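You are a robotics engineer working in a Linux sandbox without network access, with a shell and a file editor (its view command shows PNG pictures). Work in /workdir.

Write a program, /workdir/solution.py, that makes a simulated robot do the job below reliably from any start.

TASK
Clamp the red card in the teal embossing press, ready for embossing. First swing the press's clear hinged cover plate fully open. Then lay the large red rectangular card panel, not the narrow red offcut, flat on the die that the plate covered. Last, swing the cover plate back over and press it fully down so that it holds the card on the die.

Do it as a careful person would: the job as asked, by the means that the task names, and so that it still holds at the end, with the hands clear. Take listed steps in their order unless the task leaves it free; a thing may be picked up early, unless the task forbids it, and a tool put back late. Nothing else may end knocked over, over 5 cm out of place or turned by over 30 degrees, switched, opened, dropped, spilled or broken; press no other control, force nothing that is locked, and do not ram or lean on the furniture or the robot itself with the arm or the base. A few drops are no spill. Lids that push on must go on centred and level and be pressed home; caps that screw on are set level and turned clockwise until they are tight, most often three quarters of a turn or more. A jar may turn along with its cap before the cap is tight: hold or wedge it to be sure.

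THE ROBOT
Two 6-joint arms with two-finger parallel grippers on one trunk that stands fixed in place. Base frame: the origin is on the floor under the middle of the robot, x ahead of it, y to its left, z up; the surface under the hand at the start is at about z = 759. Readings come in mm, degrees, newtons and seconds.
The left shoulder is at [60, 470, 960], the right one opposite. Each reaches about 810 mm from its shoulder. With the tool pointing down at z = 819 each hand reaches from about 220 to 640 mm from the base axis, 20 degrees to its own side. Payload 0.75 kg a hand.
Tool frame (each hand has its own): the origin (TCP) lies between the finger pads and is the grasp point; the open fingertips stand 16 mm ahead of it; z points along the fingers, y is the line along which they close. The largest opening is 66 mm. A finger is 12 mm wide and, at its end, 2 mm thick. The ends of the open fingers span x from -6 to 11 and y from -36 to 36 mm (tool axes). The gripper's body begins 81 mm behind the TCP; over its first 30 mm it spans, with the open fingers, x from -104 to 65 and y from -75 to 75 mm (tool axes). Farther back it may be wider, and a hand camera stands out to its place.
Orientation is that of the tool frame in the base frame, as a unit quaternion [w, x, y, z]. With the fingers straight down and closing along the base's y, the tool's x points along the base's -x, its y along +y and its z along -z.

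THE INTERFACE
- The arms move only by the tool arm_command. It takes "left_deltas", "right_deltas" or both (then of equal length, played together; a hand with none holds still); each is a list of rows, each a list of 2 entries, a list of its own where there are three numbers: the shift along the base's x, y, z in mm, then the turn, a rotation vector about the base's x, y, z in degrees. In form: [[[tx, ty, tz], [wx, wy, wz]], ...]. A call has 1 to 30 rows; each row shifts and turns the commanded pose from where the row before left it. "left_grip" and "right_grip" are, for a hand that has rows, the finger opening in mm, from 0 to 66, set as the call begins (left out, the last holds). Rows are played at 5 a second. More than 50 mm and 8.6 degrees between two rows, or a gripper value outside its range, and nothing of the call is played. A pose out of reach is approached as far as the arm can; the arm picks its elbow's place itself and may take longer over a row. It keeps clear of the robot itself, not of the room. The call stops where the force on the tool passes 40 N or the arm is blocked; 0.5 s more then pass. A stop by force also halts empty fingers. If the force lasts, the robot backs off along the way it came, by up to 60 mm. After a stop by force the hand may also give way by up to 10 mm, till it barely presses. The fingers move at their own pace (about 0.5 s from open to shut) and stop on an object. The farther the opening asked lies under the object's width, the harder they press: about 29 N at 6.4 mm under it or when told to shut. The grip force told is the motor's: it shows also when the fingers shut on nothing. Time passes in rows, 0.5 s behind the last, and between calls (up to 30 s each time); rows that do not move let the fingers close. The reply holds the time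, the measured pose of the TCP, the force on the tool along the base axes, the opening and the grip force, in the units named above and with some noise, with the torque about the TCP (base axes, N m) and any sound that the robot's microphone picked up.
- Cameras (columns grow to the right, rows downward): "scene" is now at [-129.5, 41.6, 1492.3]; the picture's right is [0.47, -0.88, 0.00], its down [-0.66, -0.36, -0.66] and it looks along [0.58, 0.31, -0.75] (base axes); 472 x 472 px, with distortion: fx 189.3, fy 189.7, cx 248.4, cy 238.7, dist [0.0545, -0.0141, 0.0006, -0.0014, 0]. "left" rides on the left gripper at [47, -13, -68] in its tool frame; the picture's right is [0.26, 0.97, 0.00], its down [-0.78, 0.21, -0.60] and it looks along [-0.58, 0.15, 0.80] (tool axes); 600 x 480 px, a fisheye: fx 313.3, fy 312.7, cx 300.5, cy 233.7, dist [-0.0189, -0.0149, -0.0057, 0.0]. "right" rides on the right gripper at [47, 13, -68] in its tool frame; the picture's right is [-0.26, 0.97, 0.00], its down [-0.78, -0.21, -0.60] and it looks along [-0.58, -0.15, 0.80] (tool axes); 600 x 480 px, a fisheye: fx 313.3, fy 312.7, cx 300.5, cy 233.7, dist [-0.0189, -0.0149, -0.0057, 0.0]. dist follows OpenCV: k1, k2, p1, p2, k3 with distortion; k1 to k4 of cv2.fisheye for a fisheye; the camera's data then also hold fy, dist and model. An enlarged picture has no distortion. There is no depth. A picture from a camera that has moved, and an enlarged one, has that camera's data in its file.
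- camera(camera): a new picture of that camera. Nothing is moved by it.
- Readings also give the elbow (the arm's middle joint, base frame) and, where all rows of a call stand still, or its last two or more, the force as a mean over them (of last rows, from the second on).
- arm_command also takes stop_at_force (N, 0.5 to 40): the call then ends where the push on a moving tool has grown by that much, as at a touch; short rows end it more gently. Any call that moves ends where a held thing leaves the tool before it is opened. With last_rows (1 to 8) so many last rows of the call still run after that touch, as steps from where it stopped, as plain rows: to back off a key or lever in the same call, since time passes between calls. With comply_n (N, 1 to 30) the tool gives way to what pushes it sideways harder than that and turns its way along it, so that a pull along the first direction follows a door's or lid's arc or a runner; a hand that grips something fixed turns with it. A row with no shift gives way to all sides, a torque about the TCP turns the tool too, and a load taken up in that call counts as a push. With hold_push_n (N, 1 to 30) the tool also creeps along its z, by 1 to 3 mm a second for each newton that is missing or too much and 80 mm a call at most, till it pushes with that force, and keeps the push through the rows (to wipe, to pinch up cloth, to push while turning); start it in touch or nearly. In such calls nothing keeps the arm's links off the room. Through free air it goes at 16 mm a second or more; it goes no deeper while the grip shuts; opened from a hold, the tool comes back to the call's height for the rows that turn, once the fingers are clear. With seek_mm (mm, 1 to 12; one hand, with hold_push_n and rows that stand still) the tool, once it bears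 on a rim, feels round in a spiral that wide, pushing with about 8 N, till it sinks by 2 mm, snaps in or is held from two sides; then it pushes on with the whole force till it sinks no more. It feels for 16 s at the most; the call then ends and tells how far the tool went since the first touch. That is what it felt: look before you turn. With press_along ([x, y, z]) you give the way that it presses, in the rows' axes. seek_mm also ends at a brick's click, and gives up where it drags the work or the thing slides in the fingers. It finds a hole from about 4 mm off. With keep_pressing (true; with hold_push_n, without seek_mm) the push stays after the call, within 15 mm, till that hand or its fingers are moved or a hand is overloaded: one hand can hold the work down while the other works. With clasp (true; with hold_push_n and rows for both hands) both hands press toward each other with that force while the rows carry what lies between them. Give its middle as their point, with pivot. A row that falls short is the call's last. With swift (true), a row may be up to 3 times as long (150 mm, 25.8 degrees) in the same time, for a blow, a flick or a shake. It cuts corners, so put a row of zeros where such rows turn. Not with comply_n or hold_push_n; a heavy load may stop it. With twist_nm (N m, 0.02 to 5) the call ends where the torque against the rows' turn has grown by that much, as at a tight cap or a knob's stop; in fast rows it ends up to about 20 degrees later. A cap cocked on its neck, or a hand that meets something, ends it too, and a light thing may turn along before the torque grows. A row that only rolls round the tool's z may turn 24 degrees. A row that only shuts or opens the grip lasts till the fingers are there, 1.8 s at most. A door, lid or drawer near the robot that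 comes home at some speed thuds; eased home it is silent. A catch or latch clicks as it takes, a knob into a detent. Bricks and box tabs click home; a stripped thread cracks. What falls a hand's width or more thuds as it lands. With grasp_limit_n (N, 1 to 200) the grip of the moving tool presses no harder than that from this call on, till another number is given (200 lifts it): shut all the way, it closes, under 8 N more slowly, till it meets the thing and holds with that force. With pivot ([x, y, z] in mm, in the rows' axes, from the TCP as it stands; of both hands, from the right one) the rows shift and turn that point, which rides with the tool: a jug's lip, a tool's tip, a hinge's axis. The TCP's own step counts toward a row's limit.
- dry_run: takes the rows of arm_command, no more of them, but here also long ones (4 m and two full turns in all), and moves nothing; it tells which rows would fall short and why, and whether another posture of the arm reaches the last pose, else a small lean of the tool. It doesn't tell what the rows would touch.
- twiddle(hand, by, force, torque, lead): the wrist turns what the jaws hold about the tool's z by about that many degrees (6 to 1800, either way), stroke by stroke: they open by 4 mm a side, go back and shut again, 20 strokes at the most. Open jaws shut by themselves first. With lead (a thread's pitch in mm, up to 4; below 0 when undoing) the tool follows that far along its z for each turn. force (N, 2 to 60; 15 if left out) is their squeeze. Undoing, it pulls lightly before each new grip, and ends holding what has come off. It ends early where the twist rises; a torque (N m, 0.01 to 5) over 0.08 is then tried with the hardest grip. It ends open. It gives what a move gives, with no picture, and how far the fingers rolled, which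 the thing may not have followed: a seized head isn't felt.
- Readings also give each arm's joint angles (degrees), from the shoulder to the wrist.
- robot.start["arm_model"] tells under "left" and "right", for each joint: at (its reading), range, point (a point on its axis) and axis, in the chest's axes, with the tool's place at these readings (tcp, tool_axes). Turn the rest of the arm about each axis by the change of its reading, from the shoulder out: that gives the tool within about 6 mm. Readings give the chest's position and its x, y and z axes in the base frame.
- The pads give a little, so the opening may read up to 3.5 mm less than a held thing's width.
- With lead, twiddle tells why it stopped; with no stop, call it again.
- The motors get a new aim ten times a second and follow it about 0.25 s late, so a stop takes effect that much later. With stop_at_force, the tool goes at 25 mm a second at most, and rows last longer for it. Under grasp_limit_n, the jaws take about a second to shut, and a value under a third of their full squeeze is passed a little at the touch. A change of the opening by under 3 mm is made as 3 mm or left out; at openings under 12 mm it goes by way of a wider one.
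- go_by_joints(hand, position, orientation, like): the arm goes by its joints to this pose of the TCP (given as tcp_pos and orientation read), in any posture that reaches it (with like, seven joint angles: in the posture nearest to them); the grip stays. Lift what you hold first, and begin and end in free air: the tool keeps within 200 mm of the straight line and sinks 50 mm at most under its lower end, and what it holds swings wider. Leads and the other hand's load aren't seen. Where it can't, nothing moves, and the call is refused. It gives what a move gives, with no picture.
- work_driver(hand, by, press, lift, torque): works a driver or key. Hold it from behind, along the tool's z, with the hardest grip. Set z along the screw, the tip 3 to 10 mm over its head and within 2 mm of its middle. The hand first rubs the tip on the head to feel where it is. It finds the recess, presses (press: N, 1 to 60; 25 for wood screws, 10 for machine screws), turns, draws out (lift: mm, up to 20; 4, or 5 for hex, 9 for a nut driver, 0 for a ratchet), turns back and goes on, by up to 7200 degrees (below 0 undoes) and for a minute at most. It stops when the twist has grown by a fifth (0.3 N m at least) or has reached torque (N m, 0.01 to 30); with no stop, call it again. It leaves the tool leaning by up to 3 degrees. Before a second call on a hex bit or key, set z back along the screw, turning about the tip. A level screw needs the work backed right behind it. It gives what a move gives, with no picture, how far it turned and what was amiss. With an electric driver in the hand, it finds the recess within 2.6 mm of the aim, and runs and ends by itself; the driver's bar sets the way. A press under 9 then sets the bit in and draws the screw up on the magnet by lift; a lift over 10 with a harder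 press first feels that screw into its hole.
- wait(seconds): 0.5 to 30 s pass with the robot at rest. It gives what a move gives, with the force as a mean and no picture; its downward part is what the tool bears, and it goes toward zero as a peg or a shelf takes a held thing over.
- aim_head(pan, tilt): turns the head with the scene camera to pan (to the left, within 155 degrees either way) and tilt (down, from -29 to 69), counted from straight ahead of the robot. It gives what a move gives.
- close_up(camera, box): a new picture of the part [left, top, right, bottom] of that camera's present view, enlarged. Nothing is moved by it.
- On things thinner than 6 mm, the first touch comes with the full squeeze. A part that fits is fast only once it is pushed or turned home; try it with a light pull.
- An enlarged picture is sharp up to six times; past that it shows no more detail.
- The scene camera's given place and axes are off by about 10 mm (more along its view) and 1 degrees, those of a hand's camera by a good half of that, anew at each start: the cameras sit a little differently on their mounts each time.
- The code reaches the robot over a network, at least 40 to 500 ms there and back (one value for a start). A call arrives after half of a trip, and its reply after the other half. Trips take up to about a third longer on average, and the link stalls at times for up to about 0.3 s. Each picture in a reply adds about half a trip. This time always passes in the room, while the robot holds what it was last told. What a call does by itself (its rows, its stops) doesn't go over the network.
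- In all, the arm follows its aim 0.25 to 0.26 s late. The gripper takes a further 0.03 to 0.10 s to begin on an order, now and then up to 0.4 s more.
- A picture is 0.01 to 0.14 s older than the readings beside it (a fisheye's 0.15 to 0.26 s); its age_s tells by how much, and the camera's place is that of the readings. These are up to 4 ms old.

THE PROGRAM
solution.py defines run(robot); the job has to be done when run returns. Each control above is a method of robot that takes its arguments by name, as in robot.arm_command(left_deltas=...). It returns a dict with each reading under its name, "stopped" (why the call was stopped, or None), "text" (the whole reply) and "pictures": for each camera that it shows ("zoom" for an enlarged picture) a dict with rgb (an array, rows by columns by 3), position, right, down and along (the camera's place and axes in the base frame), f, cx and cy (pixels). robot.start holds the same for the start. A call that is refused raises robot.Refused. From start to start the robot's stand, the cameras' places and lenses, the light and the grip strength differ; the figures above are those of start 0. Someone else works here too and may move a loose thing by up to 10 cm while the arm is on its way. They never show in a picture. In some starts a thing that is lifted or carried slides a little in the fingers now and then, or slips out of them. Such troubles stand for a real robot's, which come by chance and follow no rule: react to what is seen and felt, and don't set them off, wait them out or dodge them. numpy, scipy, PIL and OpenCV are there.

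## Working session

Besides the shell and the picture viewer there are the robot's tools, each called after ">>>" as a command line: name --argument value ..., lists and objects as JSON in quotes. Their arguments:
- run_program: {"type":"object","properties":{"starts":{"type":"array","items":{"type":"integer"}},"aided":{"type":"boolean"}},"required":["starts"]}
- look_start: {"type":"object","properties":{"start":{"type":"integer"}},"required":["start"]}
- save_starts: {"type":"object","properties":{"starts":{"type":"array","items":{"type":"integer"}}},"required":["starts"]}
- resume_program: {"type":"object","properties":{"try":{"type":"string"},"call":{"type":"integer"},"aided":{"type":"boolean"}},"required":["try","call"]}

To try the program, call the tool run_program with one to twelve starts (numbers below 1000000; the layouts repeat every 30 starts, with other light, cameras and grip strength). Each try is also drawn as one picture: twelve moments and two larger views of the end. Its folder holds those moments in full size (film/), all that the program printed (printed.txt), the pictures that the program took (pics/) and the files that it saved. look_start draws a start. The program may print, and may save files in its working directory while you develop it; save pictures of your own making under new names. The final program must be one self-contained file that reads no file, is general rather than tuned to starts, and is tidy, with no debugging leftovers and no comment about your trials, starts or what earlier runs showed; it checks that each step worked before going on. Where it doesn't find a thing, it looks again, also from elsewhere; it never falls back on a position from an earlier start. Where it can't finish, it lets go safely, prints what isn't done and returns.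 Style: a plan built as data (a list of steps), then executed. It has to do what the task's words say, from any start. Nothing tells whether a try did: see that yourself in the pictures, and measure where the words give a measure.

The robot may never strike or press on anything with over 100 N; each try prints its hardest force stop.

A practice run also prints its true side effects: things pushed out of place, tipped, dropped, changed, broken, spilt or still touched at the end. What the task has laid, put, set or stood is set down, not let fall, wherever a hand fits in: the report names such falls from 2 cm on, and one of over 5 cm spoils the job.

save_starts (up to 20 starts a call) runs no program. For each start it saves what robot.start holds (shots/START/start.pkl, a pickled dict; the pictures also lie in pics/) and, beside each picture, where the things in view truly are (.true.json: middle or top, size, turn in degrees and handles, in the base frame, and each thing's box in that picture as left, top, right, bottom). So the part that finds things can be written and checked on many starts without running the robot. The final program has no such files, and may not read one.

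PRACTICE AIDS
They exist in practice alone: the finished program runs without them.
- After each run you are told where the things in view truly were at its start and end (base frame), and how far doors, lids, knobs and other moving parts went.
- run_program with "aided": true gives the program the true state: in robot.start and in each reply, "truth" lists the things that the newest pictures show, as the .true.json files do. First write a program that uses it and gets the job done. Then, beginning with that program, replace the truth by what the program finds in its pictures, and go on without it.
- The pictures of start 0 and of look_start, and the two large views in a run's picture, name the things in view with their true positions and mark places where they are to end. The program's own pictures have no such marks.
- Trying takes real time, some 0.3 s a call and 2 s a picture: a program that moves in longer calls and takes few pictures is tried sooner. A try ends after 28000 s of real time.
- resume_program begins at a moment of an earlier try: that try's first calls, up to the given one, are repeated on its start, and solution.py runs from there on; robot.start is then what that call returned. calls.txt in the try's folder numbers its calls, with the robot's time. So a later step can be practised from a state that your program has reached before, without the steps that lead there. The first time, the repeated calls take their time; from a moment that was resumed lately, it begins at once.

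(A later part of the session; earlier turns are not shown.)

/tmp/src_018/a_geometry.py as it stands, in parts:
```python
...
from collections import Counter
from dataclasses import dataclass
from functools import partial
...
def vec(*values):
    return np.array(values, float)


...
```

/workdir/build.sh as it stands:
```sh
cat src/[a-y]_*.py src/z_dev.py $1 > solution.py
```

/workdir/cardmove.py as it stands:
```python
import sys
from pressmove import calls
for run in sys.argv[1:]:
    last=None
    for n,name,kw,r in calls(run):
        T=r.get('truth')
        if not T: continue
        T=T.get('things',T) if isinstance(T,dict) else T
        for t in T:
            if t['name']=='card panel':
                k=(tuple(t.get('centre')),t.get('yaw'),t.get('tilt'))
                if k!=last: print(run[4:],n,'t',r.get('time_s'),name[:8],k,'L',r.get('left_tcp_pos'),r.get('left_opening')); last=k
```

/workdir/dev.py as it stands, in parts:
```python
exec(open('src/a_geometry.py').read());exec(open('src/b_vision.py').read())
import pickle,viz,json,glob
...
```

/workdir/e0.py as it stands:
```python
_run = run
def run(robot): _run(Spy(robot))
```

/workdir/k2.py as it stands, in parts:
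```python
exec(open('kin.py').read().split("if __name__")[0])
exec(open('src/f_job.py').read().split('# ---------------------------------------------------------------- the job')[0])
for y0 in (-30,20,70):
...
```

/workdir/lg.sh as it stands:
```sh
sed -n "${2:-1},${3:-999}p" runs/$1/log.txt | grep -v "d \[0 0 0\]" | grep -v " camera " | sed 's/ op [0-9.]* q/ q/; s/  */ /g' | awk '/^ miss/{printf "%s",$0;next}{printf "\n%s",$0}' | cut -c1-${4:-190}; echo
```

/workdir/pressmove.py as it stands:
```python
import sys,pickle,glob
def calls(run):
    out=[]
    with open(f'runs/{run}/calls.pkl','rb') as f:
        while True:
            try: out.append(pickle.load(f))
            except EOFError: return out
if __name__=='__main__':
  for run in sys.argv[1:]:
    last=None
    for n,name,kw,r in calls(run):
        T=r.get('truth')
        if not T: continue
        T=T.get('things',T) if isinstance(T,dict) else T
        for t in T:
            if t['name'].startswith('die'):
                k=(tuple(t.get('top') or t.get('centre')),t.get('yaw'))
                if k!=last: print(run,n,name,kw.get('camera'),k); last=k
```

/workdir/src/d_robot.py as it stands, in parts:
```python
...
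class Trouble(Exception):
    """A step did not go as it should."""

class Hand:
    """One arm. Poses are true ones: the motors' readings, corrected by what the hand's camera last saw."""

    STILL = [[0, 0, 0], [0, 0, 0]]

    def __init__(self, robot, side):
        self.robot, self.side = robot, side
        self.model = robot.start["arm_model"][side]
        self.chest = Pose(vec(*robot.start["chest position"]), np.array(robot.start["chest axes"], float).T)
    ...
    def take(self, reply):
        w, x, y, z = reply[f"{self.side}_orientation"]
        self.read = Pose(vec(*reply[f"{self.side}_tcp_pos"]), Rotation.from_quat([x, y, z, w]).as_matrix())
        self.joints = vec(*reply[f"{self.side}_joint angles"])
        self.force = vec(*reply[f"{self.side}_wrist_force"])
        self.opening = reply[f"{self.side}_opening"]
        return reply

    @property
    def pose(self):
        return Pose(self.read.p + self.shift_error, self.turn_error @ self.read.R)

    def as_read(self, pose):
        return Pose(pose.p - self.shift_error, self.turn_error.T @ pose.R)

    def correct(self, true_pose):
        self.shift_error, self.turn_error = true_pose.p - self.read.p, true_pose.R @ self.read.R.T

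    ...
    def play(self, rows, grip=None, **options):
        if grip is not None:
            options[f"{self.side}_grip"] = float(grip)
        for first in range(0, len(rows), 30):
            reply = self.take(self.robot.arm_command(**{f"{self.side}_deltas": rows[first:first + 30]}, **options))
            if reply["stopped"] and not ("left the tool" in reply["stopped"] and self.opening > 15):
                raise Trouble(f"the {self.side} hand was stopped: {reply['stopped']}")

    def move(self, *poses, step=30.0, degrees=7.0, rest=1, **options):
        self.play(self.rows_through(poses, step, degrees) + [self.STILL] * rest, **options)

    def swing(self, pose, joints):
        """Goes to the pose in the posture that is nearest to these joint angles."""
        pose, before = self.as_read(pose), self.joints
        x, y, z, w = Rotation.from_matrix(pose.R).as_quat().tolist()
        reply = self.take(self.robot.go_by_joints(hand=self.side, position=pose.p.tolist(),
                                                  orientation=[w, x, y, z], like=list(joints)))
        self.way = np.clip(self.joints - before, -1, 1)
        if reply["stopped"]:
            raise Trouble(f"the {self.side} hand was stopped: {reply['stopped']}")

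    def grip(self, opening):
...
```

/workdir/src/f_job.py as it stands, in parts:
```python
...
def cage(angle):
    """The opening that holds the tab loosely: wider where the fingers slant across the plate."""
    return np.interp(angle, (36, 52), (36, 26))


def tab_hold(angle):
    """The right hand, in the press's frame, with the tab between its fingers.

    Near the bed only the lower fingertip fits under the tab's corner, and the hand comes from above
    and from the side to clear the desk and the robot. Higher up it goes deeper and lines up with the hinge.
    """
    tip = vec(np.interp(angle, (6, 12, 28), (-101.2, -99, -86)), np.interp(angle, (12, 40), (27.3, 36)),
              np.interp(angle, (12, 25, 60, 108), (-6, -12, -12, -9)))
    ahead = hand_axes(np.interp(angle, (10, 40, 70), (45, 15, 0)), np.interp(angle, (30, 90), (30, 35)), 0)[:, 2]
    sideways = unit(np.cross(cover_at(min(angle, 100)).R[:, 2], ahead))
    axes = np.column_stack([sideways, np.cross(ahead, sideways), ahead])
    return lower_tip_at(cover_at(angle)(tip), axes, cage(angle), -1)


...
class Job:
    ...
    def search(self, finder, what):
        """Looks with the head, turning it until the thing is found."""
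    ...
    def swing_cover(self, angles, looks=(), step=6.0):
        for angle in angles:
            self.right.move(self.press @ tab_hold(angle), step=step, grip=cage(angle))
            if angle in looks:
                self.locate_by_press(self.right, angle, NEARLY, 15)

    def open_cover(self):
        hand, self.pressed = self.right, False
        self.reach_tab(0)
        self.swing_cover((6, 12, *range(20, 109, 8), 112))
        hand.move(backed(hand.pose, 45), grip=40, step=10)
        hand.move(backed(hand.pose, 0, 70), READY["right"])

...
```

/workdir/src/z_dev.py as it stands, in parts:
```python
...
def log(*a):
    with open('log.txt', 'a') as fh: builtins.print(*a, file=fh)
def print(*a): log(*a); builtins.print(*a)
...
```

```bash
cd /workdir && python3 - <<'E'
def rep(a,b):
    global s
    assert s.count(a)==1,(s.count(a),a)
    s=s.replace(a,b)
p='src/d_robot.py'; s=open(p).read()
rep('''            reply = self.take(self.robot.arm_command(**{f"{self.side}_deltas": rows[first:first + 30]}, **options))
            if reply["stopped"] and not ("left the tool" in reply["stopped"] and self.opening > 15):
                raise Trouble(f"the {self.side} hand was stopped: {reply['stopped']}")
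''','''            self.check(self.take(self.robot.arm_command(**{f"{self.side}_deltas": rows[first:first + 30]}, **options)))
''')
rep('''        self.way = np.clip(self.joints - before, -1, 1)
        if reply["stopped"]:
            raise Trouble(f"the {self.side} hand was stopped: {reply['stopped']}")
''','''        self.way = np.clip(self.joints - before, -1, 1)
        self.check(reply)
''')
rep('''    @property
    def pose(self):''','''    def check(self, reply):
        if why := reply["stopped"]:
            raise (Slipped if "left the tool" in why else Trouble)(f"the {self.side} hand was {why}")

    @property
    def pose(self):''')
rep('''class Hand:''','''class Slipped(Trouble):
    """A move ended because the fingers lost touch with a thing between them."""


class Hand:''')
open(p,'w').write(s)
p='src/f_job.py'; s=open(p).read()
rep('''            self.right.move(self.press @ tab_hold(angle), step=step, grip=cage(angle))
''','''            with suppress(Slipped):                 # the tab has play between the fingers
                self.right.move(self.press @ tab_hold(angle), step=step, grip=cage(angle))
''')
open(p,'w').write(s)
p='src/a_geometry.py'; s=open(p).read()
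rep("from dataclasses","from contextlib import suppress\nfrom dataclasses")
open(p,'w').write(s)
E
sh build.sh e0.py; python3 -c "import solution"; awk 'length>120' src/[a-y]_*.py
cat > summ.py <<'E'
import sys,glob,re
from pressmove import calls
K={'get':'G','see':'S','swing the cover plate o':'O','take':'T','lay':'L','seat':'N','swing the cover plate b':'C','press':'P','let':'X'}
for d in sorted(glob.glob(f'runs/{sys.argv[1]}*'),key=lambda s:(s[:8],int(s.split('start')[1]))):
    L=open(d+'/log.txt').read().split('\n')
    steps=''.join(K[next(k for k in K if l[5:].startswith(k))] for l in L if l.startswith('STEP'))
    laid=[re.search(r'laid (.*) pressed',l).group(1).replace(', 0.0]',']').replace(', -0.0]',']').replace(' ','') for l in L if l.startswith('SURVEY') and 'laid None' not in l]
    fol=[l.split()[-1] for l in L if 'FOLLOW' in l]
    fits=[(float(l.split()[2]),l.split()[0],l.split()[1][:5],'scene' in [m for m in L[:i] if ' camera ' in m or 'close_up' in m][-1] if any(' camera ' in m for m in L[:i]) else False) for i,l in enumerate(L) if l.strip().startswith('fit')]
    low=[f[:3] for f in fits if f[0]<.85 and not (f[3] and f[2]=='press')]
    step='';F={}
    for l in L:
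        if l.startswith('STEP'): step=K[next(k for k in K if l[5:].startswith(k))]
        elif m:=re.search(r' F \[(.*?)\]',l): F[step]=max(F.get(step,0),sum(float(x)**2 for x in m.group(1).split(','))**.5)
    notes=[l.split()[0]+l[l.index('] ',l.index(' q '))+1:][:90].replace("  ['heard:",'').replace("']",'') for l in L if ' q [' in l and l[l.index(']',l.index(' q '))+1:].strip()]
    print(d[5:],steps,*laid[:1],'>',*fol,'>',*laid[-1:],'F',''.join('%s%.0f'%x for x in F.items() if x[0] in 'OTLNC'),*low[:4],notes[:3] or '')
    for l in open(d+'/printed.txt').read().split('\n'):
        if l and 'is clamped' not in l: print('     ',l[:200])
E
python3 summ.py 018_start1[57]
```

```text
018_start15 GOSOTLNCP ([0.4,-4.3],0.8) > > ([1.1,-4.7],-0.0) F O26T16L16N18C18 (0.84, 'fit06', 'press') ['#39 stopped in row 4 (right hand): the held thing left the tool; the commanded pose is now th', '#40 thud, thud', '#173 thud']
      swing the cover plate open: the right hand was stopped: stopped in row 4 (right hand): the held thing left the tool; the commanded pose is now the measured one
018_start17 GOSOTLNCP ([-0.7,-2.6],2.0) > > ([0.5,-3.3],0.1) F O35T19L18N20C19 ['#37 stopped in row 4 (right hand): the held thing left the tool; the commanded pose is now th', '#38 thud, thud, thud']
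      swing the cover plate open: the right hand was stopped: stopped in row 4 (right hand): the held thing left the tool; the commanded pose is now the measured one
```

>>> run_program --starts '[8,10,15,17,20,21]' --aided true

```text
start 8: the program ran to its end; ended at 234 s after 158 calls; force stops 0; side effects: none; picture: runs/019_start8/film.png
truly, at the start (base frame, mm): press cover plate middle [403.0, 21.0, 801.0], turned to -0.0 degrees (shut 0.0, open 108.0); card panel middle [400.0, 300.0, 857.0], turned -90.0 degrees; die of the embossing press top [405.0, 20.0, 799.0], turned -90.0 degrees; pen pot middle [400.0, 300.0, 808.0], turned -90.0 degrees; floating hinge of the press cover middle [405.0, -44.0, 801.0], slid to -0.3 (shut 0.0, open 1.0); press crank middle [530.0, 146.0, 809.0], turned to 0.0 degrees (shut 0.0, open 1800.0); press bed middle [405.0, 22.0, 794.0], slid to 0.0 (shut 0.0, open 250.0); roller bearings middle [530.0, 20.0, 823.0], slid to -0.0 (shut 0.0, open 3.0); press roller middle [530.0, 20.0, 820.0], turned to -0.0 degrees (shut 0.0, open 360.0); embossing press middle [530.0, 20.0, 815.0], turned -90.0 degrees; cover of the winter card middle [648.0, 380.0, 763.0], turned to -0.0 degrees (shut 0.0, open 170.0); gift tag middle [676.0, 223.0, 769.0], turned -124.0 degrees; craft mat middle [700.0, 400.0, 760.0], turned -90.0 degrees
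truly, at the end (base frame, mm): press cover plate middle [403.0, 21.0, 802.0], turned to 0.0 degrees (shut 0.0, open 108.0); card panel middle [403.0, 19.0, 799.0], turned -90.0 degrees; die of the embossing press top [405.0, 20.0, 799.0], turned -90.0 degrees; pen pot middle [400.0, 300.0, 808.0], turned -90.0 degrees; floating hinge of the press cover middle [405.0, -44.0, 802.0], slid to 0.1 (shut 0.0, open 1.0); press bed middle [405.0, 22.0, 794.0], slid to 0.0 (shut 0.0, open 250.0); paper sheet middle [581.0, 655.0, 761.0], its own corners [[560.0, 782.0, 759.0], [457.0, 688.0, 759.0], [602.0, 528.0, 762.0], [705.0, 622.0, 762.0]], 100% lying open; paper sheet middle [584.0, 660.0, 761.0], its own corners [[560.0, 786.0, 759.0], [459.0, 690.0, 759.0], [607.0, 533.0, 762.0], [709.0, 629.0, 762.0]], 100% lying open; cover of the winter card middle [648.0, 380.0, 763.0], turned to -0.0 degrees (shut 0.0, open 170.0); winter card middle [648.0, 380.0, 762.0], turned -90.0 degrees; roller bearings middle [530.0, 20.0, 823.0], slid to -0.0 (shut 0.0, open 3.0); press roller middle [530.0, 20.0, 820.0], turned to 0.0 degrees (shut 0.0, open 360.0); press crank middle [530.0, 146.0, 809.0], turned to 0.1 degrees (shut 0.0, open 1800.0)
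truly, parts that move: press cover plate turns from 0 (shut) to 108 (open) degrees: -0 at the start, -0 to 108 on the way, 0 at the end; floating hinge of the press cover slides from 0 (shut) to 1 (open) mm: -0.3 at the start, -0.6 to 0.1 on the way, 0.1 at the end; press crank turns from 0 (shut) to 1800 (open) degrees: 0 at the start, 0 to 0.1 on the way, 0.1 at the end; press bed slides from 0 (shut) to 250 (open) mm: 0 at the start, 0 to 0 on the way, 0 at the end; roller bearings slides from 0 (shut) to 3 (open) mm: -0 at the start, -0 to -0 on the way, -0 at the end; press roller turns from 0 (shut) to 360 (open) degrees: -0 at the start, -0 to -0 on the way, 0 at the end; cover of the winter card turns from 0 (shut) to 170 (open) degrees: -0 at the start, -0 to -0 on the way, -0 at the end
The card is clamped on the die.

start 10: the program ran to its end; ended at 299 s after 215 calls; force stops 0; side effects: none; picture: runs/019_start10/film.png
truly, at the start (base frame, mm): press cover plate middle [403.0, -29.0, 801.0], turned to -0.0 degrees (shut 0.0, open 108.0); card panel middle [400.0, 250.0, 857.0], turned -90.0 degrees; die of the embossing press top [405.0, -30.0, 799.0], turned -90.0 degrees; floating hinge of the press cover middle [405.0, -94.0, 801.0], slid to -0.3 (shut 0.0, open 1.0); press bed middle [405.0, -28.0, 794.0], slid to 0.0 (shut 0.0, open 250.0); pen pot middle [400.0, 250.0, 808.0], turned -90.0 degrees; roller bearings middle [530.0, -30.0, 823.0], slid to -0.0 (shut 0.0, open 3.0); press roller middle [530.0, -30.0, 820.0], turned to -0.0 degrees (shut 0.0, open 360.0); embossing press middle [530.0, -30.0, 815.0], turned -90.0 degrees; press crank middle [530.0, 96.0, 809.0], turned to 0.0 degrees (shut 0.0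, open 1800.0)
truly, at the end (base frame, mm): press cover plate middle [403.0, -29.0, 802.0], turned to 0.0 degrees (shut 0.0, open 108.0); card panel middle [406.0, -29.0, 799.0], turned -88.0 degrees; die of the embossing press top [405.0, -30.0, 799.0], turned -90.0 degrees; floating hinge of the press cover middle [405.0, -94.0, 802.0], slid to 0.1 (shut 0.0, open 1.0); pen pot middle [400.0, 250.0, 808.0], turned -90.0 degrees; press bed middle [405.0, -28.0, 794.0], slid to 0.0 (shut 0.0, open 250.0); paper sheet middle [581.0, 605.0, 761.0], its own corners [[560.0, 732.0, 759.0], [457.0, 638.0, 759.0], [602.0, 478.0, 762.0], [705.0, 572.0, 762.0]], 100% lying open; paper sheet middle [584.0, 610.0, 761.0], its own corners [[560.0, 736.0, 759.0], [459.0, 640.0, 759.0], [607.0, 483.0, 762.0], [709.0, 579.0, 762.0]], 100% lying open; roller bearings middle [530.0, -30.0, 823.0], slid to -0.0 (shut 0.0, open 3.0); press roller middle [530.0, -30.0, 820.0], turned to 0.0 degrees (shut 0.0, open 360.0); embossing press middle [530.0, -30.0, 815.0], turned -90.0 degrees; cover of the winter card middle [648.0, 330.0, 763.0], turned to -0.0 degrees (shut 0.0, open 170.0); winter card middle [648.0, 330.0, 762.0], turned -90.0 degrees
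truly, parts that move: press cover plate turns from 0 (shut) to 108 (open) degrees: -0 at the start, -0 to 108 on the way, 0 at the end; floating hinge of the press cover slides from 0 (shut) to 1 (open) mm: -0.3 at the start, -0.6 to 0.1 on the way, 0.1 at the end; press bed slides from 0 (shut) to 250 (open) mm: 0 at the start, 0 to 0 on the way, 0 at the end; roller bearings slides from 0 (shut) to 3 (open) mm: -0 at the start, -0 to -0 on the way, -0 at the end; press roller turns from 0 (shut) to 360 (open) degrees: -0 at the start, -0 to -0 on the way, 0 at the end; press crank turns from 0 (shut) to 1800 (open) degrees: 0 at the start, 0 to 0.2 on the way, 0.2 at the end; cover of the winter card turns from 0 (shut) to 170 (open) degrees: -0 at the start, -0 to -0 on the way, -0 at the end
The card is clamped on the die.

start 15: the program ran to its end; ended at 260 s after 168 calls; force stops 0; side effects: none; picture: runs/019_start15/film.png
truly, at the start (base frame, mm): press cover plate middle [403.0, -29.0, 801.0], turned to -0.0 degrees (shut 0.0, open 108.0); card panel middle [400.0, 250.0, 857.0], turned -90.0 degrees; die of the embossing press top [405.0, -30.0, 799.0], turned -90.0 degrees; pen pot middle [400.0, 250.0, 808.0], turned -90.0 degrees; press bed middle [405.0, -28.0, 794.0], slid to 0.0 (shut 0.0, open 250.0); press crank middle [530.0, 97.0, 809.0], turned to 0.0 degrees (shut 0.0, open 1800.0); floating hinge of the press cover middle [405.0, -94.0, 801.0], slid to -0.3 (shut 0.0, open 1.0); roller bearings middle [530.0, -30.0, 823.0], slid to -0.0 (shut 0.0, open 3.0); press roller middle [530.0, -30.0, 820.0], turned to -0.0 degrees (shut 0.0, open 360.0); embossing press middle [530.0, -30.0, 815.0], turned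 -90.0 degrees; gift tag middle [676.0, 174.0, 769.0], turned -124.0 degrees
truly, at the end (base frame, mm): press cover plate middle [406.0, -15.0, 802.0], turned to 0.0 degrees (shut 0.0, open 108.0); card panel middle [408.0, -18.0, 799.0], turned -93.0 degrees; die of the embossing press top [408.0, -16.0, 799.0], turned -93.0 degrees; floating hinge of the press cover middle [405.0, -80.0, 802.0], slid to 0.1 (shut 0.0, open 1.0); pen pot middle [400.0, 250.0, 808.0], turned -90.0 degrees; press bed middle [408.0, -14.0, 794.0], slid to 0.0 (shut 0.0, open 250.0); paper sheet middle [581.0, 605.0, 761.0], its own corners [[560.0, 732.0, 759.0], [456.0, 638.0, 759.0], [602.0, 478.0, 762.0], [705.0, 572.0, 762.0]], 100% lying open; paper sheet middle [584.0, 610.0, 761.0], its own corners [[560.0, 736.0, 759.0], [459.0, 640.0, 759.0], [607.0, 483.0, 762.0], [708.0, 579.0, 762.0]], 100% lying open; roller bearings middle [533.0, -22.0, 823.0], slid to -0.0 (shut 0.0, open 3.0); press roller middle [533.0, -22.0, 820.0], turned to 1.5 degrees (shut 0.0, open 360.0); embossing press middle [533.0, -22.0, 815.0], turned -93.0 degrees
truly, parts that move: press cover plate turns from 0 (shut) to 108 (open) degrees: -0 at the start, -0 to 108 on the way, 0 at the end; press bed slides from 0 (shut) to 250 (open) mm: 0 at the start, 0 to 0 on the way, 0 at the end; press crank turns from 0 (shut) to 1800 (open) degrees: 0 at the start, 0 to 0.3 on the way, 0.1 at the end; floating hinge of the press cover slides from 0 (shut) to 1 (open) mm: -0.3 at the start, -0.6 to 1.2 on the way, 0.1 at the end; roller bearings slides from 0 (shut) to 3 (open) mm: -0 at the start, -0 to -0 on the way, -0 at the end; press roller turns from 0 (shut) to 360 (open) degrees: -0 at the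 start, -0 to 1.5 on the way, 1.5 at the end; cover of the winter card turns from 0 (shut) to 170 (open) degrees: -0 at the start, -0 to -0 on the way, -0 at the end
The card is clamped on the die.

start 17: the program ran to its end; ended at 259 s after 168 calls; force stops 0; side effects: none; picture: runs/019_start17/film.png
truly, at the start (base frame, mm): press cover plate middle [403.0, -29.0, 801.0], turned to -0.0 degrees (shut 0.0, open 108.0); card panel middle [400.0, 250.0, 857.0], turned -90.0 degrees; die of the embossing press top [405.0, -30.0, 799.0], turned -90.0 degrees; floating hinge of the press cover middle [405.0, -94.0, 801.0], slid to -0.3 (shut 0.0, open 1.0); press bed middle [405.0, -28.0, 794.0], slid to 0.0 (shut 0.0, open 250.0); roller bearings middle [530.0, -30.0, 823.0], slid to -0.0 (shut 0.0, open 3.0); press roller middle [530.0, -30.0, 820.0], turned to -0.0 degrees (shut 0.0, open 360.0); embossing press middle [530.0, -30.0, 815.0], turned -90.0 degrees; pen pot middle [400.0, 250.0, 808.0], turned -90.0 degrees; press crank middle [530.0, 97.0, 809.0], turned to 0.0 degrees (shut 0.0, open 1800.0)
truly, at the end (base frame, mm): press cover plate middle [403.0, -29.0, 802.0], turned to 0.0 degrees (shut 0.0, open 108.0); card panel middle [405.0, -30.0, 799.0], turned -90.0 degrees; die of the embossing press top [405.0, -30.0, 799.0], turned -90.0 degrees; floating hinge of the press cover middle [405.0, -94.0, 802.0], slid to 0.1 (shut 0.0, open 1.0); pen pot middle [400.0, 250.0, 808.0], turned -90.0 degrees; press bed middle [405.0, -28.0, 794.0], slid to 0.3 (shut 0.0, open 250.0); paper sheet middle [581.0, 605.0, 761.0], its own corners [[560.0, 732.0, 759.0], [456.0, 638.0, 759.0], [602.0, 478.0, 762.0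], [705.0, 572.0, 762.0]], 100% lying open; paper sheet middle [584.0, 610.0, 761.0], its own corners [[560.0, 736.0, 759.0], [459.0, 640.0, 759.0], [607.0, 483.0, 762.0], [708.0, 579.0, 762.0]], 100% lying open; roller bearings middle [530.0, -30.0, 823.0], slid to -0.0 (shut 0.0, open 3.0); press roller middle [530.0, -30.0, 820.0], turned to 0.0 degrees (shut 0.0, open 360.0); embossing press middle [530.0, -30.0, 815.0], turned -90.0 degrees; cover of the winter card middle [648.0, 330.0, 763.0], turned to -0.0 degrees (shut 0.0, open 170.0); winter card middle [648.0, 330.0, 762.0], turned -90.0 degrees; gift tag middle [696.0, 485.0, 771.0], turned -76.0 degrees
truly, parts that move: press cover plate turns from 0 (shut) to 108 (open) degrees: -0 at the start, -0 to 108 on the way, 0 at the end; floating hinge of the press cover slides from 0 (shut) to 1 (open) mm: -0.3 at the start, -0.6 to 1.2 on the way, 0.1 at the end; press bed slides from 0 (shut) to 250 (open) mm: 0 at the start, 0 to 0.3 on the way, 0.3 at the end; roller bearings slides from 0 (shut) to 3 (open) mm: -0 at the start, -0 to -0 on the way, -0 at the end; press roller turns from 0 (shut) to 360 (open) degrees: -0 at the start, -0 to -0 on the way, 0 at the end; press crank turns from 0 (shut) to 1800 (open) degrees: 0 at the start, 0 to 2.5 on the way, 2.5 at the end; cover of the winter card turns from 0 (shut) to 170 (open) degrees: -0 at the start, -0 to -0 on the way, -0 at the end
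The card is clamped on the die.

start 20: the program ran to its end; ended at 216 s after 158 calls; force stops 0; side effects: none; picture: runs/019_start20/film.png
truly, at the start (base frame, mm): press cover plate middle [403.0, 21.0, 801.0], turned to -0.0 degrees (shut 0.0, open 108.0); card panel middle [400.0, 300.0, 857.0], turned -90.0 degrees; die of the embossing press top [405.0, 20.0, 799.0], turned -90.0 degrees; floating hinge of the press cover middle [405.0, -44.0, 801.0], slid to -0.3 (shut 0.0, open 1.0); press bed middle [405.0, 22.0, 794.0], slid to 0.0 (shut 0.0, open 250.0); roller bearings middle [530.0, 20.0, 823.0], slid to -0.0 (shut 0.0, open 3.0); press roller middle [530.0, 20.0, 820.0], turned to -0.0 degrees (shut 0.0, open 360.0); embossing press middle [530.0, 20.0, 815.0], turned -90.0 degrees; press crank middle [530.0, 146.0, 809.0], turned to 0.0 degrees (shut 0.0, open 1800.0); pen pot middle [400.0, 300.0, 808.0], turned -90.0 degrees
truly, at the end (base frame, mm): press cover plate middle [403.0, 21.0, 802.0], turned to 0.0 degrees (shut 0.0, open 108.0); card panel middle [404.0, 19.0, 799.0], turned -90.0 degrees; die of the embossing press top [405.0, 20.0, 799.0], turned -90.0 degrees; pen pot middle [400.0, 300.0, 808.0], turned -90.0 degrees; floating hinge of the press cover middle [405.0, -44.0, 802.0], slid to 0.1 (shut 0.0, open 1.0); press bed middle [405.0, 22.0, 794.0], slid to 0.0 (shut 0.0, open 250.0); paper sheet middle [581.0, 655.0, 761.0], its own corners [[560.0, 782.0, 759.0], [457.0, 688.0, 759.0], [602.0, 528.0, 762.0], [705.0, 622.0, 762.0]], 100% lying open; paper sheet middle [584.0, 660.0, 761.0], its own corners [[560.0, 786.0, 759.0], [459.0, 690.0, 759.0], [607.0, 533.0, 762.0], [709.0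, 629.0, 762.0]], 100% lying open; roller bearings middle [530.0, 20.0, 823.0], slid to -0.0 (shut 0.0, open 3.0); press roller middle [530.0, 20.0, 820.0], turned to 0.0 degrees (shut 0.0, open 360.0); cover of the winter card middle [648.0, 380.0, 763.0], turned to -0.0 degrees (shut 0.0, open 170.0); winter card middle [648.0, 380.0, 762.0], turned -90.0 degrees; embossing press middle [530.0, 20.0, 815.0], turned -90.0 degrees
truly, parts that move: press cover plate turns from 0 (shut) to 108 (open) degrees: -0 at the start, -0 to 108 on the way, 0 at the end; floating hinge of the press cover slides from 0 (shut) to 1 (open) mm: -0.3 at the start, -0.6 to 1.2 on the way, 0.1 at the end; press bed slides from 0 (shut) to 250 (open) mm: 0 at the start, 0 to 0 on the way, 0 at the end; roller bearings slides from 0 (shut) to 3 (open) mm: -0 at the start, -0 to -0 on the way, -0 at the end; press roller turns from 0 (shut) to 360 (open) degrees: -0 at the start, -0 to -0 on the way, 0 at the end; press crank turns from 0 (shut) to 1800 (open) degrees: 0 at the start, 0 to 0.1 on the way, 0.1 at the end; cover of the winter card turns from 0 (shut) to 170 (open) degrees: -0 at the start, -0 to -0 on the way, -0 at the end
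The card is clamped on the die.

start 21: the program ran to its end; ended at 236 s after 163 calls; force stops 0; side effects: none; picture: runs/019_start21/film.png
truly, at the start (base frame, mm): press cover plate middle [403.0, -29.0, 801.0], turned to -0.0 degrees (shut 0.0, open 108.0); card panel middle [400.0, 250.0, 857.0], turned -90.0 degrees; die of the embossing press top [405.0, -30.0, 799.0], turned -90.0 degrees; floating hinge of the press cover middle [405.0, -94.0, 801.0], slid to -0.3 (shut 0.0, open 1.0); press bed middle [405.0, -28.0, 794.0], slid to 0.0 (shut 0.0, open 250.0); roller bearings middle [530.0, -30.0, 823.0], slid to -0.0 (shut 0.0, open 3.0); pen pot middle [400.0, 250.0, 808.0], turned -90.0 degrees; press roller middle [530.0, -30.0, 820.0], turned to -0.0 degrees (shut 0.0, open 360.0); embossing press middle [530.0, -30.0, 815.0], turned -90.0 degrees; press crank middle [530.0, 97.0, 809.0], turned to 0.0 degrees (shut 0.0, open 1800.0)
truly, at the end (base frame, mm): press cover plate middle [403.0, -29.0, 802.0], turned to 0.0 degrees (shut 0.0, open 108.0); card panel middle [406.0, -29.0, 799.0], turned -90.0 degrees; die of the embossing press top [405.0, -30.0, 799.0], turned -90.0 degrees; floating hinge of the press cover middle [405.0, -94.0, 802.0], slid to 0.1 (shut 0.0, open 1.0); pen pot middle [400.0, 250.0, 808.0], turned -90.0 degrees; press bed middle [405.0, -28.0, 794.0], slid to 0.0 (shut 0.0, open 250.0); paper sheet middle [581.0, 605.0, 761.0], its own corners [[560.0, 732.0, 759.0], [456.0, 638.0, 759.0], [602.0, 478.0, 762.0], [705.0, 572.0, 762.0]], 100% lying open; roller bearings middle [530.0, -30.0, 823.0], slid to -0.0 (shut 0.0, open 3.0); paper sheet middle [584.0, 610.0, 761.0],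 its own corners [[560.0, 736.0, 759.0], [459.0, 640.0, 759.0], [607.0, 483.0, 762.0], [708.0, 579.0, 762.0]], 100% lying open; press roller middle [530.0, -30.0, 820.0], turned to 0.0 degrees (shut 0.0, open 360.0); embossing press middle [530.0, -30.0, 815.0], turned -90.0 degrees
truly, parts that move: press cover plate turns from 0 (shut) to 108 (open) degrees: -0 at the start, -0 to 108 on the way, 0 at the end; floating hinge of the press cover slides from 0 (shut) to 1 (open) mm: -0.3 at the start, -0.6 to 1.2 on the way, 0.1 at the end; press bed slides from 0 (shut) to 250 (open) mm: 0 at the start, 0 to 0 on the way, 0 at the end; roller bearings slides from 0 (shut) to 3 (open) mm: -0 at the start, -0 to -0 on the way, -0 at the end; press roller turns from 0 (shut) to 360 (open) degrees: -0 at the start, -0 to -0 on the way, 0 at the end; press crank turns from 0 (shut) to 1800 (open) degrees: 0 at the start, 0 to 0.1 on the way, 0.1 at the end; cover of the winter card turns from 0 (shut) to 170 (open) degrees: -0 at the start, -0 to -0 on the way, -0 at the end
The card is clamped on the die.
```

```bash
cd /workdir && python3 summ.py 019
```

```text
019_start8 GOTLNCP ([0.3,-4.0],0.9) > -0.1 0.2 2.4 > ([-2.1,-0.5],-0.0) F O20T17L17N18C20 (0.67, 'fit26', 'press') 
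019_start10 GOTLNNCP ([-2.0,-5.0],8.6) > -9.0 -10.8 -4.8 -2.7 -3.0 -1.5 -0.1 0.0 0.4 0.3 0.9 1.7 > ([0.8,0.6],2.2) F O18T18L18N21C17 (0.84, 'fit24', 'press') (0.83, 'fit41', 'press') (0.8, 'fit43', 'press') (0.83, 'fit45', 'press') 
019_start15 GOTLNCP ([-0.9,-3.3],1.6) > 0.1 -0.1 2.2 > ([-0.6,-1.9],0.0) F O31T17L17N20C18 ['#152 thud']
019_start17 GOTLNCP ([-0.6,-4.7],1.8) > -0.0 0.0 4.1 > ([-0.0,0.1],-0.0) F O28T18L18N22C18 
019_start20 GOTLNCP ([4.4,-4.8],1.6) > -1.7 -3.8 3.0 > ([-1.2,-0.5],0.6) F O25T17L17N19C20 
019_start21 GOTLNCP ([3.9,-4.7],0.6) > 0.0 0.0 4.4 > ([0.4,1.0],-0.0) F O19T17L15N23C17 
```

```bash
cd /workdir && python3 pressmove.py 019_start15; grep -n "^  #3[0-9]\|^  #4[0-9]\|miss" runs/019_start15/log.txt | head -0; cat > ex.sh <<'E'
# sh ex.sh RUN FROMCALL TOCALL
awk -v a=$2 -v b=$3 '/^  #/{n=substr($1,2)+0} n>=a&&n<=b' runs/$1/log.txt | grep -v "d \[0 0 0\]" | grep -v " camera " | sed 's/ op [0-9.]* q/ q/; s/  */ /g' | awk '/^ miss/{printf "%s",$0;next}{printf "\n%s",$0}' | cut -c1-${4:-160}; echo
E
sh ex.sh 019_start15 29 42; sh ex.sh 019_start17 29 38; sh ex.sh 019_start20 29 38
```

```text
019_start15 0 start None ((405.0, -30.0, 799.0), -90.0)
019_start15 38 arm_command None ((405.0, -26.0, 799.0), -91.0)
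019_start15 39 arm_command None ((408.0, -16.0, 799.0), -93.0)

 fit10 press_outline 0.94 shift [ 0.1 -0.3 0.3] turn [-0.1 0. 0.1] at [407.5 -23.9 799.2] 0.2s
 #31 t46.7 r d [10.1 14.1 3.2] p [309.4, -14.4, 816.1] F [-5.0, -10.9, 6.1] q [ 70 33 118 43 -34 70]  miss [-2.2 0.5 -0.5] [-0.1 0.3 -0. ]
 #32 t48.0 r d [3. 0. 2.1] p [313.2, -14.1, 817.1] F [-4.2, -8.0, 5.4] q [ 69 33 118 41 -35 70]  miss [1.6 0.8 0.5] [ 0.2 -0.4 0.2]
 #33 t49.3 r d [-3. 4.4 15.3] p [310.7, -14.6, 815.7] F [1.2, 0.3, -9.4] q [ 70 33 118 43 -34 69]  miss [-0.9 0.3 -0.9] [-0.3 0. -0.2]
 #35 t52.1 r d [ 2.5 -7.6 5.6] p [311.2, -18.1, 820.8] F [2.4, 10.8, -13.3] q [ 70 32 118 44 -34 74]  miss [-1.4 -2.4 -5.1] [-0.6 0.2 -0.2]
 #36 t53.8 r d [ 3.8 6.4 18.4] p [314.6, -17.1, 831.6] F [-1.3, -0.8, -11.0] q [ 70 30 117 49 -33 75]  miss [-1. 0.7 -3.4] [-0.5 0.1 0. ]
 #37 t55.6 r d [ 8.5 -2.3 13.4] p [321.3, -19.2, 843.9] F [-4.8, -7.3, -9.9] q [ 72 30 114 67 -37 74]  miss [-0.7 0.1 0.2] [-0.4 -0.8 -0.6]
 #38 t57.1 r d [ 6. -3.4 9.8] p [322.2, -23.4, 851.5] F [-12.2, -20.2, -6.3] q [ 74 30 111 82 -41 76]  miss [-5.1 -0.8 -2.2] [-1.2 -0.3 -0.1]
 #39 t58.6 r d [ 2.9 -4.8 14.1] p [327.1, -21.6, 874.5] F [-3.4, -2.0, -5.5] q [ 76 30 105 93 -48 81]  miss [2. 6.6 8.9] [ 0.9 -1.5 -0.6]
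 #40 t60.2 r d [ -5.6 -12.5 0.6] p [329.3, -36.3, 877.0] F [1.5, 0.9, -8.2] q [ 76 30 104 101 -53 86]  miss [ 7.8 -2.2 1.9] [-0.1 -1.1 -1.2]
 #41 t61.8 r d [-10.6 -5.3 6.3] p [319.8, -40.8, 880.3] F [1.3, 0.7, -9.8] q [ 77 29 103 106 -55 92]  miss [ 1.1 0.8 -3. ] [-0.4 -0.3 0. ]
 #42 t63.3 r d [ -2.7 -10.9 11.4] p [317.5, -51.7, 891.6] F [1.4, -0.9, -10.2] q [ 77 28 102 110 -58 97]  miss [ 0.4 -0. -0.1] [-0.2 -0.4 -0.2]


 #29 t44.3 r d [ 8.8 8.5 -1.7] p [313.4, -16.3, 807.4] F [-6.3, -12.1, 6.1] q [ 68 33 117 39 -31 73]  miss [-0.6 -1.4 -0.9] [-0.1 0.1 0.1]
 #30 t45.7 r d [0.9 0.9 0.7] p [313.5, -15.2, 807.4] F [-6.3, -8.2, 4.6] q [ 68 33 117 39 -31 73]  miss [-0.5 -0.3 -0.9] [-0. 0.3 0.1]
 #32 t48.6 r d [ 1.4 -0.9 23.2] p [315.0, -16.8, 812.1] F [2.8, 7.2, -13.0] q [ 68 32 117 42 -30 75]  miss [-0. -1. -5.5] [-0.8 0.2 -0.5]
 #33 t50.3 r d [ 0.6 0.3 14.6] p [315.3, -17.7, 823.7] F [2.1, 3.2, -12.6] q [ 68 31 117 47 -29 77]  miss [-2.7 0.1 -3. ] [-0.5 -0.1 0.1]
 #34 t52.0 r d [12.2 3.1 17.3] p [323.4, -15.3, 837.9] F [-6.2, -8.5, -7.9] q [ 71 30 113 68 -33 74]  miss [-1. 4. 2.5] [-0. -0.9 -0.1]
 #35 t53.7 r d [ 6.3 -7.4 7.4] p [323.3, -21.2, 844.7] F [-11.7, -14.2, -6.5] q [ 73 30 110 84 -38 74]  miss [-6.4 1.5 -0.6] [-0.8 -0.4 -0.1]
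 #36 t55.2 r d [ 4.2 -7. 12.6] p [335.4, -25.7, 864.0] F [-2.3, -2.4, -8.6] q [ 74 30 105 96 -44 78]  miss [7.9 2.5 6.7] [ 0.1 -1.6 -0.9]
 #37 t56.8 r d [-11.5 -8.5 2.8] p [329.2, -37.8, 865.4] F [1.7, -2.2, -10.0] q [ 75 30 104 104 -49 83]  miss [ 5.3 -3.6 -1.4] [-0.3 -0.6 -1.2]
 #38 t58.3 r d [-8.1 -3.8 9.6] p [321.1, -40.8, 875.8] F [1.7, 0.0, -10.1] q [ 76 29 103 109 -52 89]  miss [0. 0.8 0.8] [ 0. -0.6 -0. ]


 #29 t38.4 r d [ 9.5 9.1 -1.4] p [309.9, 33.9, 811.2] F [-5.9, -14.0, 4.8] q [ 72 38 106 51 -30 58]  miss [-0.3 -1. -0.9] [-0.3 -0.1 0.2]
 #31 t40.9 r d [ 1.3 0.4 25.7] p [311.0, 33.1, 816.4] F [3.8, 11.0, -12.9] q [ 71 37 106 54 -29 61]  miss [-0.2 -1. -5. ] [-0.5 0.5 -0.2]
 #32 t42.5 r d [ 1.8 -0. 15.3] p [311.2, 30.8, 826.2] F [-0.8, -0.8, -9.4] q [ 72 36 106 59 -30 62]  miss [-3. -1.2 -4.3] [-0.8 0. -0.1]
 #33 t44.0 r d [10.9 4.1 17.6] p [319.3, 32.8, 844.8] F [-9.4, -22.7, -1.8] q [ 74 36 102 76 -35 62]  miss [-1.3 2.4 5.6] [ 0.3 -0.8 -0.7]
 #34 t45.6 r d [ 5.3 -9.9 -15.9] p [324.3, 30.1, 846.6] F [-4.7, -12.7, 2.9] q [ 75 37 98 87 -40 66]  miss [-1.5 3.2 -2.5] [-0.3 -0.6 0.3]
 #35 t47.2 r d [ 0.2 -4.6 34.6] p [331.1, 21.7, 865.5] F [0.4, -3.7, -8.9] q [ 76 37 94 99 -48 70]  miss [7.6 0.3 4.5] [-0.3 -1. -1.2]
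 #36 t48.5 r d [-11.2 -6.2 5. ] p [320.0, 15.7, 870.3] F [1.3, -0.9, -9.2] q [ 78 37 92 105 -54 77]  miss [ 0.1 0.2 -0.2] [-0.3 -0.4 -0.2]
 #37 t49.7 r d [-3.1 -7.6 8.5] p [316.4, 8.4, 879.4] F [1.4, -1.9, -9.0] q [ 79 36 90 109 -58 84]  miss [-0.5 0.3 0.6] [-0.3 -0.4 -0.4]
 #38 t51.1 r d [ -1.2 -10.4 7.8] p [315.3, -0.5, 887.7] F [0.1, -1.8, -9.1] q [ 79 35 90 112 -61 90]  miss [0.1 1.5 0.5] [ 0.2 -0.7 -0.1]
```

```bash
cd /workdir && cat > swing.py <<'E'
import sys,glob,re
for d in sorted(sum([glob.glob(f'runs/{a}*') for a in sys.argv[1:]],[]),key=lambda s:(s[:8],int(s.split('start')[1]))):
    L=open(d+'/log.txt').read().split('\n')
    i=[k for k,l in enumerate(L) if l.startswith('STEP swing the cover plate o')][0]
    j=[k for k,l in enumerate(L) if k>i and l.startswith('STEP')][0]
    S=L[i:j]
    g=[k for k,l in enumerate(S) if ' d [0 0 0]' in l or ' d [0. 0. 0.]' in l][-1]
    out=[]
    for k in range(g+1,len(S)-1):
        if ' r d ' in S[k] and 'miss' in S[k+1]:
            F=eval(re.search(r' F (\[.*?\])',S[k]).group(1)); m=[float(x) for x in re.search(r'miss \[(.*?)\]',S[k+1]).group(1).split()]
            out.append('%3.0f,%3.0f,%3.0f/%3.0f'%(*m,F[1]))
    print(d[5:].ljust(11),' |'.join(out[:int(__import__('os').environ.get('N',7))]))
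E
python3 swing.py 017 018 019
```

```text
017_start2   -1, -2, -6/ 13 | -0,  1, -2/ -1 |  1,  3,  4/ -0 | -2, -1,  1/-14 |  2,  2,  4/-14 |  1, -0, -0/  1 |  1, -2, -2/  1
017_start4   -0, -1, -5/ 12 | -0,  0, -1/ -4 | -1,  1,  2/ -5 |  1,  2,  4/ -7 |  2, -0, -0/ -4 |  0,  0, -3/ -2 | -0,  2,  1/  4
017_start7    1, -2, -5/ 10 | -2, -0, -2/  7 | -0,  2,  4/-13 |  1,  1,  0/-12 |  2,  1,  2/ -5 |  1,  0, -2/ -1 | -0,  1,  1/ -1
017_start9    1, -2, -7/ 13 | -1,  0, -1/ -2 | -3,  1,  4/-18 | -1,  2,  2/-20 |  3,  0, -0/-15 |  1,  2,  6/-10 | -0,  0, -7/ 20
018_start8   -0, -1, -5/ 13 | -1,  1, -2/ -3 | -2, -1,  0/-13 | -1,  2, -1/-13 |  4,  2,  8/ -5 |  1,  2,  2/ -5 | -0, -0, -4/  1
018_start10   1, -1, -2/ 10 | -1, -0, -2/  5 | -1,  3,  4/ -4 | -0,  1,  4/ -4 |  3,  0,  2/ -6 | -0,  0, -4/ -2 |  1,  1, -2/ -2
018_start11   1, -3, -6/ 11 | -0,  2, -0/ -1 | -2,  1,  4/ -9 | -0,  2,  0/-13 |  3, -1,  1/-14 |  2,  2,  4/  0 | -1, -1, -4/ 15
018_start12   0, -1, -7/ 15 | -1, -1,  0/ 13 | -1,  2,  3/-18 | -1,  1, -0/-19 |  2,  1,  2/-21 |  1,  1,  6/ -5 | -0, -1, -9/  0
018_start13   0, -2, -3/  9 | -1,  2, -2/ -3 | -1,  2,  4/ -3 | -4, -2, -1/-16 |  6,  3,  9/ -6 |  1,  0, -1/ -4 | -0,  1, -4/  4
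018_start14   1, -0, -5/ -3 | -1, -0, -2/ 13 | -2,  2,  4/-16 | -2,  1, -1/-18 |  4,  0,  2/-16 |  2,  1,  0/ -4 |  0, -1, -1/ 10
018_start15   1, -3, -5/ 11 | -2,  2, -3/ -2 | -2,  2,  1/ -2 | -0,  3,  5/ -4
018_start16   1, -0, -3/ 15 | -2,  1, -2/ -2 | -2,  0, -0/-18 | -2,  2, -3/ -9 |  3,  3,  6/  3 |  3, -1,  1/ -3 |  1, -0,  1/ -3
018_start17  -1, -0, -4/ 11 | -3, -0, -3/  2 | -1,  4,  3/-10 | -6,  1, -2/-15 |  6,  2,  7/ -6
018_start18  -0,  1,  2/ 12 | -2,  0, -1/ -2 | -2,  1,  2/-14 | -4, -0, -4/-19 |  7,  3, 10/ -6 |  1,  0, -0/ -2 | -0, -0, -4/ -2
018_start19  -1, -0, -5/ 13 | -2,  1, -2/ -3 | -1,  0,  3/ -9 | -1,  2, -1/-12 |  5,  0,  2/  0 |  0,  0, -1/ -3 | -0,  0,  1/ -1
018_start20  -1, -0, -4/ 14 | -3,  2, -1/ -2 |  0,  1,  3/-15 | -5, -1, -5/-20 |  5,  5, 12/ -7 |  3, -1,  2/ -7 | -0, -1, -7/ -2
019_start8   -0,  0, -3/ 14 | -1, -1,  0/ 14 |  0,  1,  2/-15 | -2,  0, -4/-13 |  2,  2,  5/ -4 |  1,  1,  3/ -4 |  2, -0, -3/ -1
019_start10   1, -2, -3/ 12 | -3,  0, -3/  9 |  0,  3,  3/ -3 | -0,  0,  1/ -3 |  2,  0,  2/ -2 |  1,  1, -0/ -0 |  0,  0,  0/ -1
019_start15  -1, -2, -5/ 11 | -1,  1, -3/ -1 | -1,  0,  0/ -7 | -5, -1, -2/-20 |  2,  7,  9/ -2 |  8, -2,  2/  1 |  1,  1, -3/  1
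019_start17  -0, -1, -6/  7 | -3,  0, -3/  3 | -1,  4,  2/ -8 | -6,  2, -1/-14 |  8,  2,  7/ -2 |  5, -4, -1/ -2 |  0,  1,  1/  0
019_start20  -0, -1, -5/ 11 | -3, -1, -4/ -1 | -1,  2,  6/-23 | -2,  3, -2/-13 |  8,  0,  4/ -4 |  0,  0, -0/ -1 | -0,  0,  1/ -2
019_start21   0, -2, -4/ 13 | -0,  0, -2/ -4 | -0,  1,  0/ -4 | -2, -2, -2/-12 |  4,  4,  4/ -2 |  2,  0,  2/ -2 | -0, -1,  0/ -1
```

```bash
cd /workdir && python3 - <<'E'
def rep(a,b):
    global s
    assert s.count(a)==1,(s.count(a),a)
    s=s.replace(a,b)
p='src/f_job.py'; s=open(p).read()
rep('''    tip = vec(np.interp(angle, (6, 12, 28), (-101.2, -99, -86)), np.interp(angle, (12, 40), (27.3, 36)),
              np.interp(angle, (12, 25, 60, 108), (-6, -12, -12, -9)))''','''    tip = vec(np.interp(angle, (6, 12, 20, 44, 76), (-101.2, -97, -94.5, -94.5, -91)),
              np.interp(angle, (12, 60), (27.3, 36)), np.interp(angle, (12, 25), (-6, -9)))''')
rep("self.swing_cover((6, 12, *range(20, 109, 8), 112))","self.swing_cover((6, 12, *range(20, 109, 8), 112), looks=(28, 52))")
rep("Higher up it goes deeper and lines up with the hinge.","Higher up it lines up with the hinge. It goes\n    little deeper meanwhile, since the tab would bind on the slanting finger.")
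open(p,'w').write(s)
E
sh build.sh e0.py; python3 cardmove.py 019_start10 | awk '$2>55' | cut -c1-110
```

```text
start10 71 t 92.4 arm_comm ((400.0, 250.0, 858.0), -90.0, 1) L [355.5, 316.6, 859.9] 0.0
start10 72 t 94.0 arm_comm ((400.0, 251.0, 880.0), -91.0, 1) L [355.6, 317.8, 886.5] 0.0
start10 75 t None camera ((399.0, 251.0, 880.0), -91.0, 1) L None None
start10 78 t 101.0 arm_comm ((405.0, -24.0, 861.0), -90.0, 18) L [363.3, 34.6, 889.0] 0.0
start10 81 t None close_up ((405.0, -25.0, 861.0), -90.0, 18) L None None
start10 82 t 104.4 arm_comm ((405.0, -33.0, 837.0), -92.0, 16) L [365.4, 27.8, 865.4] 0.0
start10 86 t 107.4 arm_comm ((408.0, -32.0, 823.0), -91.0, 16) L [368.4, 28.9, 850.4] 0.0
start10 87 t 108.2 arm_comm ((409.0, -32.0, 823.0), -91.0, 16) L [369.2, 28.5, 850.8] 0.0
start10 90 t 109.9 arm_comm ((410.0, -32.0, 823.0), -91.0, 16) L [370.1, 28.7, 850.4] 0.0
start10 91 t 111.1 arm_comm ((408.0, -33.0, 821.0), -91.0, 16) L [368.6, 28.1, 848.8] 0.0
start10 92 t 112.5 arm_comm ((407.0, -32.0, 814.0), -90.0, 10) L [367.7, 27.3, 849.2] 29.9
start10 93 t 114.1 arm_comm ((407.0, -29.0, 808.0), -91.0, 10) L [365.4, 30.0, 836.7] 29.9
start10 94 t 115.7 arm_comm ((412.0, -34.0, 813.0), -92.0, 12) L [369.5, 27.4, 836.6] 29.9
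start10 95 t 116.9 arm_comm ((414.0, -32.0, 810.0), -94.0, 9) L [372.8, 32.4, 830.8] 29.9
start10 96 t 118.1 arm_comm ((411.0, -35.0, 812.0), -90.0, 10) L [369.4, 25.6, 834.8] 29.9
start10 97 t 119.3 arm_comm ((408.0, -34.0, 807.0), -88.0, 8) L [371.9, 30.5, 832.0] 29.9
start10 98 t 120.5 arm_comm ((407.0, -32.0, 807.0), -86.0, 8) L [369.1, 30.4, 830.9] 30.3
start10 99 t 121.7 arm_comm ((407.0, -33.0, 808.0), -87.0, 9) L [370.1, 29.9, 832.2] 30.3
start10 100 t 123.1 arm_comm ((403.0, -35.0, 800.0), -81.0, 0) L [361.2, 33.2, 834.9] 29.9
start10 118 t 152.7 arm_comm ((403.0, -37.0, 800.0), -82.0, 0) L [386.4, -20.2, 822.6] 56.1
start10 121 t 157.2 arm_comm ((406.0, -33.0, 800.0), -83.0, 1) L [390.6, -12.2, 824.2] 55.8
start10 122 t 157.9 arm_comm ((406.0, -32.0, 800.0), -83.0, 1) L [390.8, -11.9, 824.2] 55.8
start10 124 t 161.3 arm_comm ((406.0, -31.0, 800.0), -84.0, 0) L [390.3, -7.3, 825.0] 55.8
start10 125 t 162.1 arm_comm ((405.0, -31.0, 800.0), -85.0, 0) L [390.4, -7.1, 825.1] 55.8
start10 127 t 165.4 arm_comm ((407.0, -32.0, 800.0), -85.0, 0) L [392.9, -5.4, 824.9] 55.8
start10 130 t 168.9 arm_comm ((407.0, -32.0, 800.0), -86.0, 0) L [394.5, -2.9, 825.9] 55.8
start10 133 t 172.4 arm_comm ((407.0, -30.0, 799.0), -86.0, 0) L [394.7, 0.6, 825.5] 55.8
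start10 136 t 175.6 arm_comm ((408.0, -30.0, 799.0), -87.0, 0) L [395.0, 3.0, 826.2] 55.8
start10 137 t 179.6 arm_comm ((407.0, -28.0, 799.0), -88.0, 0) L [369.8, 7.3, 986.3] 56.1
start10 151 t 202.1 arm_comm ((408.0, -29.0, 799.0), -88.0, 0) L [391.2, -14.2, 822.1] 56.1
start10 154 t 205.3 arm_comm ((408.0, -30.0, 799.0), -88.0, 0) L [391.4, -14.0, 822.5] 56.1
start10 160 t 211.4 arm_comm ((406.0, -31.0, 799.0), -88.0, 0) L [388.5, -13.4, 823.4] 56.1
start10 163 t 217.1 arm_comm ((406.0, -29.0, 799.0), -88.0, 0) L [368.5, 12.6, 987.3] 56.1
```

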